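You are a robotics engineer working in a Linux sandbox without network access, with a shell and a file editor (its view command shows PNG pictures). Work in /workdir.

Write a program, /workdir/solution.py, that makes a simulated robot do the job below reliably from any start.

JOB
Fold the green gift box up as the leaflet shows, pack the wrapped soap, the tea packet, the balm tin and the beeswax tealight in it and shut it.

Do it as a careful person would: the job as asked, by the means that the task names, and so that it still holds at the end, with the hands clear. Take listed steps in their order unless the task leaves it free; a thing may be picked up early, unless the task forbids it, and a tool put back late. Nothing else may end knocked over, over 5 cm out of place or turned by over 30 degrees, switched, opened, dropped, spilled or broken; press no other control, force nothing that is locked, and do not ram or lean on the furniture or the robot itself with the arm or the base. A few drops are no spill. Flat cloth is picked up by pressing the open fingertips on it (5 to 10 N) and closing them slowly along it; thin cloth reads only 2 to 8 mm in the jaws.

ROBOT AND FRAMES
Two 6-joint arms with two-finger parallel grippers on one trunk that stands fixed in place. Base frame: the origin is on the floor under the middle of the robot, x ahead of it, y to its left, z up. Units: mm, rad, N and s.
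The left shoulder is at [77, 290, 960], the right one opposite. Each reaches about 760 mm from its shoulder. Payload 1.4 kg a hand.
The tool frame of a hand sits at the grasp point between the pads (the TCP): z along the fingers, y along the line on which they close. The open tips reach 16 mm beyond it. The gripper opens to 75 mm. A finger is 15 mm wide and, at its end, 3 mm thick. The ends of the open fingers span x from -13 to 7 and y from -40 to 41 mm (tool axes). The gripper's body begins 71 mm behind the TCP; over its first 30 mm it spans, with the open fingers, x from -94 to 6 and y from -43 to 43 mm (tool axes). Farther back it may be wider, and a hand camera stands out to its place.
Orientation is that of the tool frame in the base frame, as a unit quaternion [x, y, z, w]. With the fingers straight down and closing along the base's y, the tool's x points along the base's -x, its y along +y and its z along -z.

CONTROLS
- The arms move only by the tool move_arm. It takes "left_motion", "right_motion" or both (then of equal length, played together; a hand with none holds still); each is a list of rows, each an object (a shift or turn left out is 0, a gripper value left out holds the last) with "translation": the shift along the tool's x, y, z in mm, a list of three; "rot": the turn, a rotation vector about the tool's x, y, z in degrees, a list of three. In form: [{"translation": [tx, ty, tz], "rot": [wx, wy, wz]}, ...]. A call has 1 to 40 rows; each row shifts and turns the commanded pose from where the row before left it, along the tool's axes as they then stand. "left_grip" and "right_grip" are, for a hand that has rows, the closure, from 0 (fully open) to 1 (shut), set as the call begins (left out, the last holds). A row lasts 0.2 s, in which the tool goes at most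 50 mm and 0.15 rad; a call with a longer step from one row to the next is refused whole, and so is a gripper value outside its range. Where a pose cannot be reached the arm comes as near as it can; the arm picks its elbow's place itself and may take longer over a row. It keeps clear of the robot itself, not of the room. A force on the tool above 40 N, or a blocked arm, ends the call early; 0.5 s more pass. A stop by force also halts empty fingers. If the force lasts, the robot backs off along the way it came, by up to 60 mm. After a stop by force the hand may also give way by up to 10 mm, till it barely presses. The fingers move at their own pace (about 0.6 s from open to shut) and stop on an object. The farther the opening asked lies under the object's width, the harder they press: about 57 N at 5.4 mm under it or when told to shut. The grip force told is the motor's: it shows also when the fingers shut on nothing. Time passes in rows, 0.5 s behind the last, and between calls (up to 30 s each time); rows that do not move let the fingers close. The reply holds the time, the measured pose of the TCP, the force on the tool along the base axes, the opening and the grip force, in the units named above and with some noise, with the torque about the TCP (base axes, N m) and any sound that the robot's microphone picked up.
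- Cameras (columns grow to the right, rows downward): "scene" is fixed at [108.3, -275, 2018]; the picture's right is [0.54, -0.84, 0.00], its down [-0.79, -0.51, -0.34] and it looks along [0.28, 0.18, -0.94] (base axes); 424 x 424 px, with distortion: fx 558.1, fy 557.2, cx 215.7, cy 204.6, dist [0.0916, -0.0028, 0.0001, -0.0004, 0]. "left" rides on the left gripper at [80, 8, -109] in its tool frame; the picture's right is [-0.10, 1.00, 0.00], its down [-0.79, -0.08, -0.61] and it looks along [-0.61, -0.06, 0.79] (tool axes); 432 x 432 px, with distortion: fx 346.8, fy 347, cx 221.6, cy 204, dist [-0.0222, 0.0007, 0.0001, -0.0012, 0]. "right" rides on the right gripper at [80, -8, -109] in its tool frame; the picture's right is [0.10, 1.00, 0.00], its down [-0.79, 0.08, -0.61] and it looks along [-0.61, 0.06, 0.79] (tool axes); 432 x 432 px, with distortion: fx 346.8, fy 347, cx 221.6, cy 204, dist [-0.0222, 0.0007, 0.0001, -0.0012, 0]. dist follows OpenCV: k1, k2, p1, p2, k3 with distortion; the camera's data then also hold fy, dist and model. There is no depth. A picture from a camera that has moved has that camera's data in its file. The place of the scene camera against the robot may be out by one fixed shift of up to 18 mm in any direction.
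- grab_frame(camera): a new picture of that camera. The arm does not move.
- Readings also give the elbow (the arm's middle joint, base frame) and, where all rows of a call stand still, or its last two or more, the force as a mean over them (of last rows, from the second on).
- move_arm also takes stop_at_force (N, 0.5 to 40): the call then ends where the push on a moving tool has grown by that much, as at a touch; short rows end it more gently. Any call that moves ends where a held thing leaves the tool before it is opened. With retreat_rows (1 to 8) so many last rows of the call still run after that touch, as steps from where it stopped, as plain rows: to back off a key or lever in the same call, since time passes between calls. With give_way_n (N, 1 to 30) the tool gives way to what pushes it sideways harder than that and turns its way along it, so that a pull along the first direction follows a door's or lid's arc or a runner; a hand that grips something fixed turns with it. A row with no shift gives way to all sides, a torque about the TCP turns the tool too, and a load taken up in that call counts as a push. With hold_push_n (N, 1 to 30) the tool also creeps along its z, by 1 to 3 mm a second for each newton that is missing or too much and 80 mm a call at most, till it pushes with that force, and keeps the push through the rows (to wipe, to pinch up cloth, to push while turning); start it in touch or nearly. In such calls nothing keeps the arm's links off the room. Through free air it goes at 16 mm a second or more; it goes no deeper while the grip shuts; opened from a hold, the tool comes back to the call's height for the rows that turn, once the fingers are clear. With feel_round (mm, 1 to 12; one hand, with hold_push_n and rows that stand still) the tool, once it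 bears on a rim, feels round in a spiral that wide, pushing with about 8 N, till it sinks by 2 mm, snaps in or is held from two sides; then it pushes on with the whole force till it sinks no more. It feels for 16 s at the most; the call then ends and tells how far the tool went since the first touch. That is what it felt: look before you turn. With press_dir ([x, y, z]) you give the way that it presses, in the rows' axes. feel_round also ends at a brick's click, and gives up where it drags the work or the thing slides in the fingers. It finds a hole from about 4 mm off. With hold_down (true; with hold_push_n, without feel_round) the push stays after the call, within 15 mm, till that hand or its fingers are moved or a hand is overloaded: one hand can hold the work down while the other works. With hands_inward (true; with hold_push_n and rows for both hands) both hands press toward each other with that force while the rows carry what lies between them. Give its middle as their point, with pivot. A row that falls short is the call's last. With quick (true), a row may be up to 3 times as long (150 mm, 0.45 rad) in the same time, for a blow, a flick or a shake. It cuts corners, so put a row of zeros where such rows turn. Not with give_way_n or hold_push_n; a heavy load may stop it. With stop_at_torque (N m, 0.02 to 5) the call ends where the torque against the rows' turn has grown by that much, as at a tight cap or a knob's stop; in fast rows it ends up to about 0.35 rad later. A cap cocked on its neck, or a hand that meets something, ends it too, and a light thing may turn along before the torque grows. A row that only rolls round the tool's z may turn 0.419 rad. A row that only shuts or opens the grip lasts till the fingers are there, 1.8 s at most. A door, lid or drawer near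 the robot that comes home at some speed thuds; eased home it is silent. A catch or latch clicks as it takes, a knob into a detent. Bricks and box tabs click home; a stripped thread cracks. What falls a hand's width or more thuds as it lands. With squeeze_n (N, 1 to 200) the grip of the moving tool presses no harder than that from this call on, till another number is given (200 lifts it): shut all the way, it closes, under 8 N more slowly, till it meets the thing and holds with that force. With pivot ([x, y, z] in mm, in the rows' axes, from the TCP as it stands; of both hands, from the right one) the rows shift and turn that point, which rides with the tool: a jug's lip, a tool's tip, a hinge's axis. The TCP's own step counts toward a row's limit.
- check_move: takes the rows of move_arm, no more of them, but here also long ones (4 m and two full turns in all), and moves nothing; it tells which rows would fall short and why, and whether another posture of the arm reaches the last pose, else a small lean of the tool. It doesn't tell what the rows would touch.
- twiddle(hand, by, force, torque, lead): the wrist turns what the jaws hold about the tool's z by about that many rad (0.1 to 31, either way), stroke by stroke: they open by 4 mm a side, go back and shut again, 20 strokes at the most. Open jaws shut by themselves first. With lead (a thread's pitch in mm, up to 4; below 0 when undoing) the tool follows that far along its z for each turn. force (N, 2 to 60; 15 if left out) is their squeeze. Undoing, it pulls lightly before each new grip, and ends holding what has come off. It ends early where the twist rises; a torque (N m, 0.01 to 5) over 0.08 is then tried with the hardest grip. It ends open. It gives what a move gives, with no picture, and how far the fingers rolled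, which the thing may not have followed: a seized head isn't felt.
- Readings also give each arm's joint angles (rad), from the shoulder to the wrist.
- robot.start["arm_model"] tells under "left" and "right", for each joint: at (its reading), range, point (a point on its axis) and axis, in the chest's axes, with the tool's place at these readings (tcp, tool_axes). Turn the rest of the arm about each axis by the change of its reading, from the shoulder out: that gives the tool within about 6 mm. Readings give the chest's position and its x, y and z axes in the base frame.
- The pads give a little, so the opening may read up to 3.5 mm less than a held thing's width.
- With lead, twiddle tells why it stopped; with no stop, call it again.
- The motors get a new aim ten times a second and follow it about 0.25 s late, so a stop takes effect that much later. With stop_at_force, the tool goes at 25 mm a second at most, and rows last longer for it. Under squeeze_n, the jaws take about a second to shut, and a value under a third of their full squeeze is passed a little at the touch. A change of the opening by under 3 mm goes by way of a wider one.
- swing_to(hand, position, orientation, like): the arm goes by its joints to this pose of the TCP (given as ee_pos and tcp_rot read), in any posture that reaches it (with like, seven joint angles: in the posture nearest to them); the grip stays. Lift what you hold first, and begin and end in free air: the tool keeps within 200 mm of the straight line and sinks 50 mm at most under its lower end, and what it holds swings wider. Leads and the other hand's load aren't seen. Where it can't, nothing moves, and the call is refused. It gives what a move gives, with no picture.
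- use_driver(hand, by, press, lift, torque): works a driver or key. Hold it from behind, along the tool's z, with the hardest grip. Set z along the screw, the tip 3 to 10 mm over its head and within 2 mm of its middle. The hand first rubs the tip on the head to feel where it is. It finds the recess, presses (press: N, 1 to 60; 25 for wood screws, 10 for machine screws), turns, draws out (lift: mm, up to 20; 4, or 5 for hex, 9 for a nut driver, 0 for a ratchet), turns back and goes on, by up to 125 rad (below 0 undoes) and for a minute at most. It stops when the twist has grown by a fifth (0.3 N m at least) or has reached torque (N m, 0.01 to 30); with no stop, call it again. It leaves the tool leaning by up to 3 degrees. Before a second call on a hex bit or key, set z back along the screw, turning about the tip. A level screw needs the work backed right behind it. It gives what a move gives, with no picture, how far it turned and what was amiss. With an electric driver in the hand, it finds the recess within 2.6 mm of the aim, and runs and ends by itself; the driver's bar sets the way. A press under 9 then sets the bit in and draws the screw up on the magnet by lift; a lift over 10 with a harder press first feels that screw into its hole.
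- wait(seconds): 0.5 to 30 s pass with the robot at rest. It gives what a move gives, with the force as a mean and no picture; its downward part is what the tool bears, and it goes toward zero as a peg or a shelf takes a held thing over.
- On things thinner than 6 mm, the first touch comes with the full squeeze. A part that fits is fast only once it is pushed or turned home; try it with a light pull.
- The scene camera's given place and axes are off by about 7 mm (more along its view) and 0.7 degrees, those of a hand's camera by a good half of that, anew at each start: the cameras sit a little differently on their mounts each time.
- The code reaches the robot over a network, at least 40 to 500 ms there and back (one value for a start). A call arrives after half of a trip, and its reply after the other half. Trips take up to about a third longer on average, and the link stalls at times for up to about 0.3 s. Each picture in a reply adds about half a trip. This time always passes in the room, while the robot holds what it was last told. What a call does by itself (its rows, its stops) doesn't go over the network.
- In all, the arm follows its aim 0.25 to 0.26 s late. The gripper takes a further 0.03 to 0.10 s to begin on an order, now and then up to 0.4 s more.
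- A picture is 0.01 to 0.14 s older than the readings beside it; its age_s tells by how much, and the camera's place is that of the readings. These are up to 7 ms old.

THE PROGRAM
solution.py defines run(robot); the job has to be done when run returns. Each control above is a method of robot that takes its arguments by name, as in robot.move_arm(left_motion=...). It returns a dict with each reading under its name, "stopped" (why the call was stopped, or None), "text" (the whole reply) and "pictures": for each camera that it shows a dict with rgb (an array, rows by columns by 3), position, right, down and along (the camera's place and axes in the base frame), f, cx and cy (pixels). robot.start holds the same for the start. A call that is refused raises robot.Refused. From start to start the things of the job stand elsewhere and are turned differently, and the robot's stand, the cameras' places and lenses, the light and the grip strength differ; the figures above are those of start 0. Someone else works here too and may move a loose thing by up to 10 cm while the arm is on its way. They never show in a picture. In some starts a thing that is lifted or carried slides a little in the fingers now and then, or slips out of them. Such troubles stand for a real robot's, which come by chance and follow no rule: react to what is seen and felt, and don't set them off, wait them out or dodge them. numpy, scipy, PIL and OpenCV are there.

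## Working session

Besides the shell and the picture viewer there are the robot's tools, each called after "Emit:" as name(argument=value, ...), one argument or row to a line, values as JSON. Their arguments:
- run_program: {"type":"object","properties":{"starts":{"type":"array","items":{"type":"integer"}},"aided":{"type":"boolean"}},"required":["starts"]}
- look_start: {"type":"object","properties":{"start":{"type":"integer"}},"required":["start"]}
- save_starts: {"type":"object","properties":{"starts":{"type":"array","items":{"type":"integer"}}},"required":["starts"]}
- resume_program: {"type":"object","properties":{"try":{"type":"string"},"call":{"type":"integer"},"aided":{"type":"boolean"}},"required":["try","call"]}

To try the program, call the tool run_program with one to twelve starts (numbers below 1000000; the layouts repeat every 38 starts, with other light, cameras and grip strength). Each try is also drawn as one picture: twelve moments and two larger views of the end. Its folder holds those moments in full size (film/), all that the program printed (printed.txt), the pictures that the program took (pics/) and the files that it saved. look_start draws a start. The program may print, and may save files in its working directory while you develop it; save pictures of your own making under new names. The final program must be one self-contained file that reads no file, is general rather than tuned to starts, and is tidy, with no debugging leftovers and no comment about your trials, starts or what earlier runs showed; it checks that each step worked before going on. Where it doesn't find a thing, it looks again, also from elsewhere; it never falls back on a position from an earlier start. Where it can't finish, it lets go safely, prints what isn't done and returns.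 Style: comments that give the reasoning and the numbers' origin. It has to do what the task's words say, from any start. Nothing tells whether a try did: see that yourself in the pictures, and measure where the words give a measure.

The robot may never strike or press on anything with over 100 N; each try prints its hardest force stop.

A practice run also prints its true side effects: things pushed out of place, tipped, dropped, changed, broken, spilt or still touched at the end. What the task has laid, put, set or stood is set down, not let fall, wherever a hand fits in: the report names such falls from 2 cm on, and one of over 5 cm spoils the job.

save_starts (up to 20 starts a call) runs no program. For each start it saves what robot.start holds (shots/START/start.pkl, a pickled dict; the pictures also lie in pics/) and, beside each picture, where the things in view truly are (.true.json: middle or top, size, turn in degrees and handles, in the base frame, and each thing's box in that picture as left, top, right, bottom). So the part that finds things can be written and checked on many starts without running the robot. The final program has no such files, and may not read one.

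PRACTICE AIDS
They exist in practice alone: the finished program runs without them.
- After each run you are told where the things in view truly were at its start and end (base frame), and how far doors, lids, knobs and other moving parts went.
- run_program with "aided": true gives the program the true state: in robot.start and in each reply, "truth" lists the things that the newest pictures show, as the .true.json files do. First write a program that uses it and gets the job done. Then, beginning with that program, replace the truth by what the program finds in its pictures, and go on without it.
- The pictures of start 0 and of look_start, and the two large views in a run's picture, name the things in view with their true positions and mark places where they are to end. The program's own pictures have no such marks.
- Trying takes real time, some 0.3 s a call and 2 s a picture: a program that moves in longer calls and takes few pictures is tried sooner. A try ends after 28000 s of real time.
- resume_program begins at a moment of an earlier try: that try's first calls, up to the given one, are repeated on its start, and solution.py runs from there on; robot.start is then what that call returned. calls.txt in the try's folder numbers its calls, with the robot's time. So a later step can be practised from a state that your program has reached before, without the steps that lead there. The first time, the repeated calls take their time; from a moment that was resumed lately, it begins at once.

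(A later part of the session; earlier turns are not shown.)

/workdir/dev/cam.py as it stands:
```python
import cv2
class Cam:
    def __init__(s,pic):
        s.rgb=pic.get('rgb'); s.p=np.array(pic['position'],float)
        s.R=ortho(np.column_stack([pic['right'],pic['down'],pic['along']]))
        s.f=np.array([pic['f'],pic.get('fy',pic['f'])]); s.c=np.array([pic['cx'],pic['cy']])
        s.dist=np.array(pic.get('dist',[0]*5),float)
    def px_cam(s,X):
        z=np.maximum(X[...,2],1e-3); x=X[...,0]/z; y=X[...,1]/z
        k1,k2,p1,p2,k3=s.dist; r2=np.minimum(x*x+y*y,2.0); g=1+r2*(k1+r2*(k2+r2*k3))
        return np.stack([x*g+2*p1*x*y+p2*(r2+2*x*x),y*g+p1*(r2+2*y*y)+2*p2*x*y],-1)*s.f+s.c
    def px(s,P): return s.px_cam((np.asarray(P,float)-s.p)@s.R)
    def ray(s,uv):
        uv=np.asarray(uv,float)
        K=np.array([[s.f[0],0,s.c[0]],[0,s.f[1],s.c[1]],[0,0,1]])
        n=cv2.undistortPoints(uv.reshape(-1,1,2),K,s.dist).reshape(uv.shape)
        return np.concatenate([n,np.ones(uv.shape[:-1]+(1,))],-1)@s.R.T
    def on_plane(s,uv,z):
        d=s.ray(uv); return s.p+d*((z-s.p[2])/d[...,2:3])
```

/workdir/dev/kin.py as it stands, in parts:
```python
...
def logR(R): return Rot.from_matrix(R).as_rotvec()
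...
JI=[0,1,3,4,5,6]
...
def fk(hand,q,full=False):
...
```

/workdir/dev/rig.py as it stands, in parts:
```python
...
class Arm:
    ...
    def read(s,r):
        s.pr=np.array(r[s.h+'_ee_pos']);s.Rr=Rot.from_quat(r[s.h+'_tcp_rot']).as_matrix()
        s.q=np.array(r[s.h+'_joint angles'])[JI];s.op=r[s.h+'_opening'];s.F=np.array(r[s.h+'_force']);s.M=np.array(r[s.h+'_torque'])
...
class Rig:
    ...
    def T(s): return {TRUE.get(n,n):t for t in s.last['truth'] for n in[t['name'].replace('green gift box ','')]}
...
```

```bash
cd /workdir; cat > /tmp/st.py <<'E'
exec(open('/workdir/dev/off.py').read())
L=pickle.load(open(f'runs/{sys.argv[1]}/log.pkl','rb'));h=sys.argv[2]
for l in L:
    r=l['r']
    if 'left_ee_pos' not in r or not int(sys.argv[3])<=l['n']<=int(sys.argv[4]): continue
    q=np.array(r[h+'_joint angles'])[JI];p,R=fk(h,q);pc,Rc=fk(h,l['qc'][h]);b=[t for t in r['truth'] if t['name']=='green gift box']
    print(l['n'],'%.0f %.2f'%(np.linalg.norm(p-pc),np.linalg.norm(logR(R.T@Rc))),l['pose'][h][0],r[h+'_force'],r[h+'_opening'],r[h+'_grip_force'],np.round(1000*(l['qc'][h]-q)).astype(int),b and b[0]['centre'][:2],(r['stopped'] or '')[:60])
E
python3 /tmp/st.py 027_start19 left 47 51;python3 /tmp/st.py 027_start19 right 15 27
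```

```text
48 11 0.03 [337.65 -55.94 793.72] [1.2, -0.5, 1.9] 0.0 39.7 [  9  21  18 -26  11 -16] [354.0, -161.0] 
49 80 0.26 [340.44 -59.83 748.16] [-0.3, 1.5, 2.9] 0.0 40.4 [  7  44  37 178 -41  15] [355.0, -162.0] stopped in row 12 (left hand): the arm was blocked (hand on 
50 1 0.00 [340.12 -60.33 748.19] [1.4, 0.1, 0.1] 0.0 40.0 [ 1  1  2 -2 -2 -1] [355.0, -162.0] 
15 17 0.03 [ 488.92 -143.45  750.45] [-1.6, 0.0, -1.6] 74.7 0.0 [ -4 -21 -23  16  12  -3] [389.0, -161.0] 
16 60 0.04 [ 490.49 -142.17  747.82] [-3.9, 0.3, 19.7] 74.1 0.0 [  -4  108   40 -127   27  -35] [389.0, -161.0] 
17 63 0.04 [ 491.32 -143.71  747.98] [2.8, 1.2, 23.1] 74.5 1.1 [   0  112   51 -141   26  -25] [389.0, -161.0] 
18 63 0.04 [ 489.64 -143.55  747.74] [1.6, 0.5, 23.5] 69.2 14.3 [   3  104   65 -143   25  -15] [390.0, -161.0] 
19 63 0.04 [ 489.51 -143.46  747.74] [1.6, 0.3, 23.5] 69.2 14.7 [   3  110   56 -139   25  -17] [390.0, -161.0] 
20 87 0.24 [ 483.83 -145.49  758.16] [2.2, -1.3, 18.5] 59.8 6.6 [ 13 100  57  80 -10  26] [390.0, -161.0] 
21 103 0.28 [ 492.77 -141.38  759.56] [-3.9, -1.4, 23.8] 74.5 0.1 [  1 132  52  96 -25  12] [390.0, -161.0] 
22 80 0.09 [ 502.63 -139.41  748.69] [-2.0, -0.4, 26.5] 74.9 0.0 [  -6  138   56 -101  -18  -55] [390.0, -161.0] 
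23 66 0.06 [ 496.48 -140.64  749.12] [0.8, 0.3, 23.7] 62.4 1.3 [   0  106   67 -117   -8  -36] [391.0, -161.0] 
24 66 0.07 [ 494.29 -142.08  749.36] [2.9, -1.2, 22.3] 57.2 12.4 [  7 110  59 -98  -6 -22] [391.0, -161.0] 
25 80 0.25 [ 465.06 -147.44  755.49] [5.6, 0.1, 6.0] 34.3 0.1 [ 14  36  57 150  -8  32] [377.0, -162.0] 
26 85 0.27 [ 476.55 -143.27  766.97] [-2.2, 0.1, 11.4] 73.9 0.0 [ -6  70  30 170 -37  11] [373.0, -162.0] 
27 11 0.02 [ 478.8  -141.92  838.19] [-0.9, 0.6, -1.8] 74.7 0.0 [ -4 -24 -18  41 -15 -12] [373.0, -162.0] 
```

```bash
cd /workdir; cat > /tmp/blk.py <<'E'
exec(open('/workdir/dev/off.py').read())
rows=[]
for f in sorted(glob.glob('runs/0[012]*/log.pkl')):
    L=pickle.load(open(f,'rb'));prev={}
    for i,l in enumerate(L):
        r=l['r']
        if 'left_ee_pos' not in r or 'qc' not in l: continue
        for h in('left','right'):
            q=np.array(r[h+'_joint angles'])[JI];p,R=fk(h,q);pc,Rc=fk(h,l['qc'][h]);e=pc-p;w=logR(Rc@R.T)
            e0,w0=prev.get(h,(e*0,w*0));st=(r['stopped'] or '') if h in (r['stopped'] or '')[:40] else ''
            rows.append((np.linalg.norm(e-e0),np.linalg.norm(w-w0),np.linalg.norm(e),np.linalg.norm(w),np.linalg.norm(w0),np.abs(l['qc'][h]-q).max(),f[5:8],i+1,h,st[:70]))
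            prev[h]=(e*0,w*0) if st else (e,w)
for r in [r for r in rows if 'blocked' in r[-1]]+[r for r in sorted(rows,key=lambda r:-r[1]) if not r[-1]][:12]+[r for r in sorted(rows,key=lambda r:-r[3]) if not r[-1]][:6]: print('grow %.0f %.2f  end %.0f %.2f from %.2f maxq %.2f'%r[:6],r[6:])
E
python3 /tmp/blk.py
```

```text
grow 100 0.37  end 138 0.44 from 0.12 maxq 0.26 ('026', 22, 'right', 'stopped in row 10 (right hand): the arm was blocked; the commanded pos')
grow 123 0.39  end 123 0.39 from 0.00 maxq 0.23 ('026', 23, 'right', 'stopped in row 3 (right hand): the arm was blocked (hand on something ')
grow 70 0.25  end 80 0.26 from 0.03 maxq 0.18 ('027', 49, 'left', 'stopped in row 12 (left hand): the arm was blocked (hand on something ')
grow 27 0.35  end 14 0.37 from 0.05 maxq 0.29 ('027', 71, 'right', 'stopped in row 24 (right hand): the arm was blocked (hand on the robot')
grow 56 0.88  end 56 0.88 from 0.00 maxq 0.95 ('007', 1, 'right', '')
grow 117 0.37  end 109 0.33 from 0.05 maxq 0.13 ('026', 34, 'left', '')
grow 72 0.36  end 102 0.26 from 0.29 maxq 0.25 ('026', 53, 'left', '')
grow 46 0.35  end 46 0.35 from 0.00 maxq 0.28 ('027', 73, 'right', '')
grow 116 0.35  end 116 0.35 from 0.00 maxq 0.21 ('007', 1, 'left', '')
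grow 59 0.30  end 95 0.22 from 0.32 maxq 0.20 ('026', 48, 'left', '')
grow 89 0.28  end 11 0.01 from 0.28 maxq 0.04 ('027', 46, 'right', '')
grow 86 0.28  end 98 0.30 from 0.03 maxq 0.13 ('025', 23, 'left', '')
grow 93 0.28  end 11 0.02 from 0.27 maxq 0.04 ('027', 27, 'right', '')
grow 56 0.27  end 104 0.30 from 0.24 maxq 0.12 ('026', 50, 'left', '')
grow 88 0.24  end 105 0.26 from 0.03 maxq 0.13 ('014', 5, 'left', '')
grow 88 0.24  end 91 0.23 from 0.02 maxq 0.19 ('020', 26, 'left', '')
grow 56 0.88  end 56 0.88 from 0.00 maxq 0.95 ('007', 1, 'right', '')
grow 0 0.00  end 57 0.85 from 0.85 maxq 0.93 ('007', 9, 'right', '')
grow 5 0.03  end 57 0.85 from 0.88 maxq 0.93 ('007', 3, 'right', '')
grow 0 0.00  end 57 0.85 from 0.85 maxq 0.93 ('007', 4, 'right', '')
grow 0 0.00  end 57 0.85 from 0.85 maxq 0.93 ('007', 5, 'right', '')
grow 0 0.00  end 57 0.85 from 0.85 maxq 0.93 ('007', 6, 'right', '')
```

```bash
cd /workdir; ls; ls dev; wc -l dev/*.py; cat mk.sh; cat res.py
```

```text
__pycache__
dev
mk.sh
mont.py
pics
res.py
runs
shots
solution.py
start0
txt.py
bot0.py
bot1.py
br.py
cal0.py
cam.py
col.py
e1.py
e10.py
e11.py
e12.py
e13.py
e14.py
e15.py
e16.py
e17.py
e2.py
e3.py
e4.py
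e5.py
e6.py
e7.py
e8.py
e9.py
f1.py
fakex.py
fit0.py
kin.py
model.py
off.py
res.py
rig.py
skills.py
   36 dev/bot0.py
  125 dev/bot1.py
   39 dev/br.py
    1 dev/cal0.py
   19 dev/cam.py
   34 dev/col.py
   14 dev/e1.py
   37 dev/e10.py
   32 dev/e11.py
   53 dev/e12.py
   17 dev/e13.py
   36 dev/e14.py
   35 dev/e15.py
   19 dev/e16.py
   16 dev/e17.py
   29 dev/e2.py
   13 dev/e3.py
   19 dev/e4.py
   27 dev/e5.py
   35 dev/e6.py
   30 dev/e7.py
   34 dev/e8.py
   33 dev/e9.py
   14 dev/f1.py
    0 dev/fakex.py
   49 dev/fit0.py
   55 dev/kin.py
   46 dev/model.py
   36 dev/off.py
    1 dev/res.py
  181 dev/rig.py
  148 dev/skills.py
 1263 total
#!/bin/bash
# usage: mk.sh file...   concatenates dev files into solution.py
cd /workdir; : > solution.py; for f in "$@"; do cat dev/$f.py >> solution.py; echo >> solution.py; done; python3 -m py_compile solution.py
import sys,pickle
if len(sys.argv)<2: open('/workdir/dev/res.py','w').write('RESUME=None\n');sys.exit()
L=pickle.load(open(f'/workdir/runs/{sys.argv[1]}/log.pkl','rb'));n=int(sys.argv[2])
i=[k for k,l in enumerate(L) if l['n']==n][0];l=L[i]
open('/workdir/dev/res.py','w').write('RESUME=%r\n'%dict(n=n,arms=l['arms'],box=(l['box'][0],float(l['box'][1]),{k:float(v) for k,v in l['box'][2].items()})))
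pickle.dump(l['r'],open('/tmp/resume.pkl','wb'));print(l['tag'],l['box'])
```

```bash
cd /workdir; cat dev/kin.py dev/cam.py dev/model.py
```

```text
import numpy as np
from scipy.spatial.transform import Rotation as Rot

def unit(v):
    v=np.asarray(v,float); return v/np.linalg.norm(v)
def rotv(v):
    v=np.asarray(v,float); a=np.linalg.norm(v)
    if a<1e-12: return np.eye(3)
    x,y,z=v/a
    K=np.array([[0,-z,y],[z,0,-x],[-y,x,0]])
    return np.eye(3)+np.sin(a)*K+(1-np.cos(a))*K@K
def Rx(a): return rotv([a,0,0])
def Ry(a): return rotv([0,a,0])
def Rz(a): return rotv([0,0,a])
def logR(R): return Rot.from_matrix(R).as_rotvec()
def ortho(M):
    u,_,v=np.linalg.svd(M); return u@v
def tool_R(z,x):
    z=unit(z);x=np.array(x,float);x=unit(x-z*(x@z))
    return np.column_stack([x,np.cross(z,x),z])
D=np.pi/180
JI=[0,1,3,4,5,6]
SIDE={'left':1.0,'right':-1.0}
QMIN=np.array([-2.583,-1.536,0.24,-1.536,0.035,-2.059]);QMAX=np.array([3.019,2.059,3.054,1.536,3.107,2.059])
L1,L2,A2=264.0,np.hypot(245,60),np.arctan2(245,60)-np.pi/2
def fk(hand,q,full=False):
    s=SIDE[hand]
    b=np.array([60,300*s,960.]);R0=Rz(-s*q[0]);y=R0[:,1]
    d=lambda a:R0@np.array([np.sin(a),0,np.cos(a)])
    p1=b+20*R0[:,0];p2=p1+L1*d(q[1]);p3=p2+L2*d(q[1]+q[2]+A2)
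    a=q[1]+q[2]+q[3];w=p3+74*d(a)
    R=R0@Ry(a);ax5=-s*R[:,0]
    R=R@Rx(-s*(q[4]-np.pi/2));ax6=-s*R[:,2]
    R=R@Rz(-s*q[5])
    p=w+R@[44,0,166.3]
    if full: return p,R,np.array([b,p1,p2,p3,w,w]),np.array([[0,0,-s],y,y,y,ax5,ax6])
    return p,R
def jac(hand,q):
    p,R,P,A=fk(hand,q,True)
    return np.vstack([np.cross(A,p-P).T,A.T])
def ik(hand,p,R):
    """returns q, margin (rad; negative when out of reach)"""
    s=SIDE[hand]
    w=np.asarray(p)-R@[44,0,166.3]-[60,300*s,960.]
    yaw=np.arctan2(w[1],w[0]);M=Rz(-yaw)@R
    z=M[:,2];e=np.arcsin(np.clip(-z[1],-1,1));a=np.arctan2(z[0],z[2])%(2*np.pi)
    N=Rx(-e)@Ry(-a)@M;roll=np.arctan2(N[1,0],N[0,0])
    r=np.hypot(w[0],w[1])-20-74*np.sin(a);h=w[2]-74*np.cos(a)
    L=np.hypot(r,h);c=(L*L-L1*L1-L2*L2)/(2*L1*L2)
    el=np.arccos(np.clip(c,-1,1))
    q1=np.arctan2(r,h)-np.arctan2(L2*np.sin(el),L1+L2*np.cos(el))
    q=np.array([-s*yaw,q1,el-A2,a-q1-el+A2,np.pi/2-s*e,-s*roll])
    m=min((q-QMIN).min(),(QMAX-q).min())
    m=min(m,(512-L)/100)
    return q,m
import cv2
class Cam:
    def __init__(s,pic):
        s.rgb=pic.get('rgb'); s.p=np.array(pic['position'],float)
        s.R=ortho(np.column_stack([pic['right'],pic['down'],pic['along']]))
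        s.f=np.array([pic['f'],pic.get('fy',pic['f'])]); s.c=np.array([pic['cx'],pic['cy']])
        s.dist=np.array(pic.get('dist',[0]*5),float)
    def px_cam(s,X):
        z=np.maximum(X[...,2],1e-3); x=X[...,0]/z; y=X[...,1]/z
        k1,k2,p1,p2,k3=s.dist; r2=np.minimum(x*x+y*y,2.0); g=1+r2*(k1+r2*(k2+r2*k3))
        return np.stack([x*g+2*p1*x*y+p2*(r2+2*x*x),y*g+p1*(r2+2*y*y)+2*p2*x*y],-1)*s.f+s.c
    def px(s,P): return s.px_cam((np.asarray(P,float)-s.p)@s.R)
    def ray(s,uv):
        uv=np.asarray(uv,float)
        K=np.array([[s.f[0],0,s.c[0]],[0,s.f[1],s.c[1]],[0,0,1]])
        n=cv2.undistortPoints(uv.reshape(-1,1,2),K,s.dist).reshape(uv.shape)
        return np.concatenate([n,np.ones(uv.shape[:-1]+(1,))],-1)@s.R.T
    def on_plane(s,uv,z):
        d=s.ray(uv); return s.p+d*((z-s.p[2])/d[...,2:3])
EZ=np.array([0,0,1.]);TABLE=730.
def _mirror(poly): return [(-x,y) for x,y in poly[::-1]]
def _sym(half): return half+_mirror(half)
# name: parent, a point of the crease, way out from it, outline (flat blank)
PANELS={'base':(None,None,None,_sym([(86.4,-69),(86.4,69)])),
 'front':('base',(0,-69),(0,-1),_sym([(88,-118),(88,-69)])),
 'top':('front',(0,-118),(0,-1),_sym([(84.7,-124.8),(84.7,-118)])),
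 'inner':('top',(0,-124.8),(0,-1),_sym([(82.5,-173.3),(84.7,-124.8)])),
 'back':('base',(0,69),(0,1),_sym([(87,69),(87,118)])),
 'lid':('back',(0,118),(0,1),_sym([(84,118),(84,246)])),
 'flap':('lid',(0,246),(0,1),_sym([(77.5,246),(67,287.5)]))}
for _s,_n in((1,'+'),(-1,'-')):
    _f=(lambda p:p) if _s>0 else _mirror
    PANELS['side'+_n]=('base',(86.4*_s,0),(_s,0),_f([(86.4,-65.7),(136,-65.7),(136,65.7),(86.4,65.7)]))
    PANELS['fear'+_n]=('side'+_n,(86.4*_s,-65.7),(0,-1),_f([(91,-125.2),(124.5,-125.2),(134.5,-104.5),(134.5,-65.7),(91,-65.7)]))
    PANELS['bear'+_n]=('side'+_n,(86.4*_s,65.7),(0,1),_f([(91,65.7),(134.5,65.7),(134.5,102.5),(125,122),(91,122)]))
    PANELS['wing'+_n]=('lid',(82*_s,195),(_s,0),_f([(82,125),(92,128),(107,140),(118,157),(124,169.5),(124,224),(82,238.5)]))
def _cloud(poly,step=14):
    poly=np.array(poly,np.float32);P=[]
    for a,b in zip(poly,np.roll(poly,-1,0)):
        n=int(np.ceil(np.linalg.norm(b-a)/step));P+=[a+(b-a)*k/n for k in range(n)]
    lo,hi=poly.min(0),poly.max(0)
    P+=[(x,y) for x in np.arange(lo[0]+step,hi[0],step*1.3) for y in np.arange(lo[1]+step,hi[1],step*1.3) if cv2.pointPolygonTest(poly,(float(x),float(y)),False)>0]
    return np.c_[np.array(P),np.full(len(P),1.5)]
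CLOUD={n:_cloud(v[3]) for n,v in PANELS.items()}
TRUE={'left side':'side-','right side':'side+','left front ear':'fear-','right front ear':'fear+','left back ear':'bear-','right back ear':'bear+','front wall':'front','wall top':'top','inner wall':'inner','back wall':'back','lid':'lid','lid flap':'flap','left lid wing':'wing-','right lid wing':'wing+'}
class Box:
    def __init__(s,xy,yaw,ang=None):
        s.place(xy,yaw);s.ang={n:0. for n in PANELS};s.ang.update(ang or {})
    def place(s,xy,yaw): s.p=np.array([xy[0],xy[1],TABLE]);s.yaw=yaw;s.R=Rz(yaw*D)
    def bent(s,ang): return Box(s.p,s.yaw,{**s.ang,**ang})
    def at(s,*v): return s.p+s.R@np.array(v,float)
    def frame(s,n):
        par,c,u,_=PANELS[n]
        if par is None: return s.R,s.p
        R,t=s.frame(par);c=np.array([*c,1.5]);Q=rotv(np.cross([*u,0],EZ)*s.ang[n]*D)
        return R@Q,t+R@(c-Q@c)
    def crease(s,n):
        """point on the crease, way out and way up of the panel lying unfolded"""
        par,c,u,_=PANELS[n];R,t=s.frame(par)
        return t+R@[*c,1.5],R@[*u,0],R[:,2]
    def cloud(s,skip=()):
        out=[]
        for n in PANELS:
            if n not in skip: R,t=s.frame(n);out.append(CLOUD[n]@R.T+t)
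        return np.vstack(out)
```

```bash
cd /workdir; cat dev/rig.py
```

```text
import pickle
from scipy.spatial.distance import cdist
np.set_printoptions(precision=1,suppress=True,linewidth=200)
HANDS=('left','right');OTHER={'left':'right','right':'left'}
SAG=np.array([0,.04,0,.3,.2,0])*D;BL=np.array([.24,.08,.05,.05,.08,.09])*D;FR=np.array([8,22,18,15,16,16])*1e-3
KP=np.array([80,80,80,10,10,10.]);TIP=np.array([0,0,16.])
CAMP={'right':np.array([80,-8,-109.]),'left':np.array([80,8,-109.])}
class Trouble(Exception): pass
def grav(h,q):
    p,R,P,A=fk(h,q,True)
    ms=[(1.47,(P[1]+P[2])/2,1),(0.98,(P[2]+P[3])/2,2),(0.47,(P[3]+P[4])/2,3),(0.4,P[4]+R[:,2]*20,4),(0.75,P[4]+R@[5,0,80],5)]
    return np.array([sum(m*9.81e-3*((c[0]-P[j][0])*A[j][1]-(c[1]-P[j][1])*A[j][0]) for m,c,k in ms if k>=j) for j in range(6)])
def _hand_balls(op,s):
    L=[]
    def seg(a,b,n,r0,r1=None):
        for t in np.linspace(0,1,n): L.append(np.r_[np.array(a)*(1-t)+np.array(b)*t,r0+((r1 or r0)-r0)*t])
    for k in(1,-1):
        seg((0,k*(op/2+2),11),(-3,k*(op/2+5),-45),6,5,11)
        seg((-12,k*(op/2+3),2),(-80,k*(op/2+10),-58),7,5,14)
        seg((-12,k*44,-72),(-76,k*44,-72),4,18)
    seg((-12,0,-72),(-76,0,-72),4,20)
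    seg((-44,0,-100),(-44,0,-166),4,32)
    seg((80,8*s,-109),(80,8*s,-109),1,20)
    seg((60,6*s,-107),(0,0,-105),4,10)
    return np.array(L)
_HB={}
def balls(h,q,op=0):
    key=(h,int(op/5+.5)*5)
    if key not in _HB: _HB[key]=_hand_balls(key[1],SIDE[h])
    p,R,P,A=fk(h,q[:6],True);H=_HB[key].copy();H[:,:3]=H[:,:3]@R.T+p
    t=np.linspace(0,1,7)[:,None]
    return np.vstack([H,np.c_[P[4]+(P[3]-P[4])*t[::3],[34]*3],np.c_[P[3]+(P[2]-P[3])*t,[36]*7]])
FAR=np.r_[_hand_balls(0,1)[:,2]<-15,[True]*10]
def gap(a,b): return (cdist(a[:,:3],b[:,:3])-a[:,3:]-b[:,3]).min()
def cloud_gap(a,c): return (cdist(a[:,:3],c).min(1)-a[:,3]).min()
def body_gap(a):
    e=np.maximum(np.c_[a[:,0]-160,np.abs(a[:,1])-420,a[:,2]-860],0)
    return (np.linalg.norm(e,axis=1)-a[:,3]).min()
def down(pitch=0,yaw=0,roll=0): return Rz(yaw*D)@Ry(np.pi-pitch*D)@Rz(roll*D)
def tipat(t,R,off=TIP,F=None):
    off=np.asarray(off,float)
    return (np.asarray(t,float)-R@off,R)+(() if F is None else (np.asarray(F,float),off))
class Arm:
    def __init__(s,h,r,cal=None):
        s.h=h;s.off=np.zeros(6);s.base=np.zeros(6);s.cam=np.zeros(6)
        if cal: s.off,s.base,s.cam=[np.array(cal[k]) for k in('off','base','cam')]
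        s.o=np.array([60,300*SIDE[h],960.]);s.read(r);s.qc=s.q.copy();s.qd=s.q.copy();s.dir=np.zeros(6);s.bias=np.zeros(6)
    def read(s,r):
        s.pr=np.array(r[s.h+'_ee_pos']);s.Rr=Rot.from_quat(r[s.h+'_tcp_rot']).as_matrix()
        s.q=np.array(r[s.h+'_joint angles'])[JI];s.op=r[s.h+'_opening'];s.F=np.array(r[s.h+'_force']);s.M=np.array(r[s.h+'_torque'])
    def true(s,q,lag=0):
        p,R=fk(s.h,q+s.off+SAG*grav(s.h,q)+BL*lag);B=rotv(s.base[3:])
        return s.o+B@(p-s.o)+s.base[:3],B@R
    def rough(s,p,R,*_):
        B=rotv(s.base[3:]);q,m=ik(s.h,s.o+(np.asarray(p,float)-s.o-s.base[:3])@B,B.T@R)
        return q,min(m,(q-s.off-QMIN).min(),(QMAX-q+s.off).min())
    def motor(s,p,R):
        q,m=s.rough(p,R);q=q-s.off
        return q-SAG*grav(s.h,q),m
    def world(s,q,op=None):
        a=balls(s.h,q,s.op if op is None else op);a[:,:3]=s.o+(a[:,:3]-s.o)@rotv(s.base[3:]).T+s.base[:3];return a
    def now(s): return s.world(s.q+s.off)
    def pose(s): return s.true(s.q,np.clip((s.q-s.qc)/(0.6*FR),-1,1))
    def aim(s): return s.true(s.qd)
    def target(s,p,R,F=None,off=TIP):
        q,m=s.motor(p,R)
        for k in range(20):
            if m>=0.04: break
            t=p+R@off;R=rotv(unit(np.cross(t-s.o,EZ))*D)@R;p=t-R@off;q,m=s.motor(p,R)
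        else: raise Trouble('%s arm cannot reach %s (%.2f)'%(s.h,p,m))
        push=np.zeros(6)
        if F is not None:
            J=jac(s.h,q);push=(J[:3].T@F+J[3:].T@np.cross(R@off,F))/1000/KP
            push/=max(1,np.linalg.norm(J[:3]@push)/92,np.linalg.norm(J[3:]@push)/0.28)
        return np.r_[q,push]
    def rows(s,qs):
        out=[]
        for qd in qs:
            push=qd[6:] if len(qd)>6 else np.zeros(6);qd=qd[:6]
            s.dir=np.clip(s.dir+(qd-s.qd)/0.002,-1,1);s.qd=qd
            qc=np.clip(qd+(FR+BL)*s.dir+s.bias+push,QMIN+0.03,QMAX-0.03)
            p0,R0=fk(s.h,s.qc);p,R=fk(s.h,qc);w=logR(R0.T@R)
            f=max(1,np.linalg.norm(p-p0)/49,np.linalg.norm(w)/0.147)
            if f>1: qc=s.qc+(qc-s.qc)/f*0.98;p,R=fk(s.h,qc);w=logR(R0.T@R)
            out.append({'translation':(R0.T@(p-p0)).tolist(),'rot':(w/D).tolist()});s.qc=qc
        return out
class Rig:
    def __init__(s,robot,start=None):
        s.robot=robot;s.r=s.last=robot.start;s.log=[];s.n=0;s.box=None
        s.arm={h:Arm(h,s.r,CAL.get((start,h))) for h in HANDS}
        s.home={h:s.arm[h].rough([290,330*SIDE[h],960],down(5,0))[0] for h in HANDS}
        if RESUME:
            for h,v in RESUME['arms'].items(): s.arm[h].qc,s.arm[h].qd,s.arm[h].dir,s.arm[h].bias=map(np.array,v)
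            s.box=Box(*RESUME['box']);s.n=RESUME['n']
    def take(s,r,tag=''):
        s.n+=1;s.last=r
        if 'left_ee_pos' in r:
            s.r=r
            for a in s.arm.values(): a.read(r)
        s.log.append(dict(n=s.n,tag=tag,r={k:v for k,v in r.items() if k!='pictures'},pics=r.get('pictures'),qc={h:a.qc for h,a in s.arm.items()},pose={h:a.pose() for h,a in s.arm.items()},
            arms={h:[v.tolist() for v in(a.qc,a.qd,a.dir,a.bias)] for h,a in s.arm.items()},box=s.box and (s.box.p.tolist(),s.box.yaw,dict(s.box.ang))))
        return r
    def playq(s,paths,grip=None,**kw):
        n=max(len(v) for v in paths.values());paths={h:v+[v[-1]]*(n-len(v)) for h,v in paths.items()}
        for i in range(0,n,40):
            a={h+'_motion':s.arm[h].rows(v[i:i+40]) for h,v in paths.items()}
            if i==0: a.update({h+'_grip':g for h,g in(grip or {}).items()})
            r=s.take(s.robot.move_arm(**a,**kw),'move')
            if 'out of reach' in r['text']: raise Trouble([x for x in r['text'].split('\n') if 'out of reach' in x][0])
            if r['stopped']:
                print(s.n,'STOPPED',r['stopped'])
                for h in paths:
                    a=s.arm[h];a.qc=ik(h,a.pr,a.Rr)[0];a.qd=a.qc.copy();a.dir[:]=0;a.bias[:]=0
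                return False
        return True
    def play(s,h,poses,g=None,**kw): return s.playq({h:[s.arm[h].target(*w) for w in poses]},None if g is None else {h:g},**kw)
    def line(s,h,p,R=None,step=25,start=None):
        p0,R0=start or s.arm[h].aim();R=R0 if R is None else R;p=np.array(p,float);w=logR(R0.T@R)
        n=int(max(1,np.ceil(np.linalg.norm(p-p0)/step),np.ceil(np.linalg.norm(w)/0.1)))
        return [(p0+(p-p0)*k/n,R0@rotv(w*k/n)) for k in range(1,n+1)]
    def go(s,h,p,R=None,step=25,g=None,**kw): return s.play(h,s.line(h,p,R,step),g,**kw)
    def jrows(s,h,q0,q1):
        F=[fk(h,q0+(q1-q0)*k) for k in np.linspace(0,1,9)]
        n=int(np.ceil(max(max(np.linalg.norm(a[0]-b[0])/40,np.linalg.norm(logR(a[1].T@b[1]))/0.125) for a,b in zip(F,F[1:]))*8+1e-6))
        return [q0+(q1-q0)*k/(n+.4) for k in range(1,n+1)]+[q0+(q1-q0)*(n+.3)/(n+.4),q1]
    def room(s,h,qs,op,cloud=None,other=None,tips=False):
        """least clearance (mm, beyond what is needed) along joint readings qs"""
        m=99
        for q,cloud in zip(qs,cloud if isinstance(cloud,list) else [cloud]*len(qs)):
            a=s.arm[h].world(q,op);m=min(m,body_gap(a)-12)
            if other is not None: m=min(m,gap(a,other)-30)
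            if not tips: a=a[FAR]
            m=min(m,(a[:,2]-a[:,3]).min()-TABLE-3)
            if cloud is not None: m=min(m,cloud_gap(a,cloud)-2)
        return m
    def rate(s,h,poses,op,cloud=None,other=None,floor=-99):
        qs=[];m=99
        for w in poses:
            q,x=s.arm[h].rough(*w);qs.append(q);m=min(m,(x-0.08)*120)
            if m<min(0,floor) or m<-5: return m-50
        return min(m,s.room(h,qs,op,cloud,other))
    def travel(s,h,p=None,R=None,g=None):
        A=s.arm[h];q0=A.qd+A.off;q1=s.home[h] if p is None else A.target(p,R)[:6]+A.off
        cloud=s.box and s.box.cloud();other=s.arm[OTHER[h]].now();op=max(A.op,0 if g is None else 75*(1-g))
        def up(q,dz):
            p,R=fk(h,q);v=A.o-p;v[2]=0
            for back in(0,30,60,100):
                u,m=ik(h,p+EZ*dz+unit(v)*back,R)
                if m>0.08: return u
            return q
        best=None
        for via in([],[up(q0,70),up(q1,70)],[up(q0,140),up(q1,140)],[up(q0,90),s.home[h],up(q1,90)],[s.home[h]]):
            Q=[q0]+via+[q1];qs=[a+(b-a)*k for a,b in zip(Q,Q[1:]) for k in np.linspace(0,1,2+int(np.abs(b-a).max()/0.1))]
            ends=min(s.room(h,[q0,q1],op,cloud,other,True),15);m=s.room(h,qs,op,cloud,other,True)
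            if best is None or m>best[0]+2: best=(m,Q)
            if m>=ends-2: break
        m,Q=best;A.bias[:]=0
        if m<0: print('travel',h,'tight %.0f'%m)
        Q=[A.qd]+[q-A.off for q in Q[1:]]
        return s.playq({h:[q for a,b in zip(Q,Q[1:]) for q in s.jrows(h,a,b)]},None if g is None else {h:g})
    def settle(s,h,w,tol=1.5,its=3,gain=0.8):
        a=s.arm[h];t=a.target(*w);q=t[:6]
        for it in range(its):
            pp,RR=a.pose();e=q-a.motor(pp,RR)[0]
            if np.linalg.norm(pp+RR@TIP-w[0]-w[1]@TIP)<tol and np.linalg.norm(logR(RR.T@w[1]))<0.015: break
            big=np.abs(e)>0.003;new=np.where(big,np.sign(e),a.dir)
            lead=a.qc-a.q-t[6:];load=np.where(np.abs(lead)>FR,lead-FR*np.sign(lead),0)
            qc=np.where(big,a.q+t[6:]+load+e*gain+FR*new,a.qc)
            a.dir=new;a.qd=q;a.bias=qc-q-t[6:]-(FR+BL)*new
            if not s.playq({h:[t]*2}): break
    def grab(s,c): return s.take(s.robot.grab_frame(camera=c),'grab '+c)
    def save(s): pickle.dump(s.log,open('log.pkl','wb'))
    def T(s): return {TRUE.get(n,n):t for t in s.last['truth'] for n in[t['name'].replace('green gift box ','')]}
    def angs(s,*names):
        T=s.T();return ' '.join('%s %s'%(n,T[n]['now']) for n in (names or PANELS) if n in T and (names or abs(T[n]['now'])>1.5))
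    def know(s,*cams):
        for c in cams or ('scene',):
            s.grab(c);T=s.T();b=T.get('green gift box')
            if b: s.box.place(b['centre'],b['yaw'])
            s.box.ang.update({n:T[n]['now'] for n in PANELS if n in T})
        print(s.n,'box',s.box.p[:2],s.box.yaw,b and b['tilt'],' '.join('%s %.0f'%(n,a) for n,a in s.box.ang.items() if abs(a)>1.5))
```

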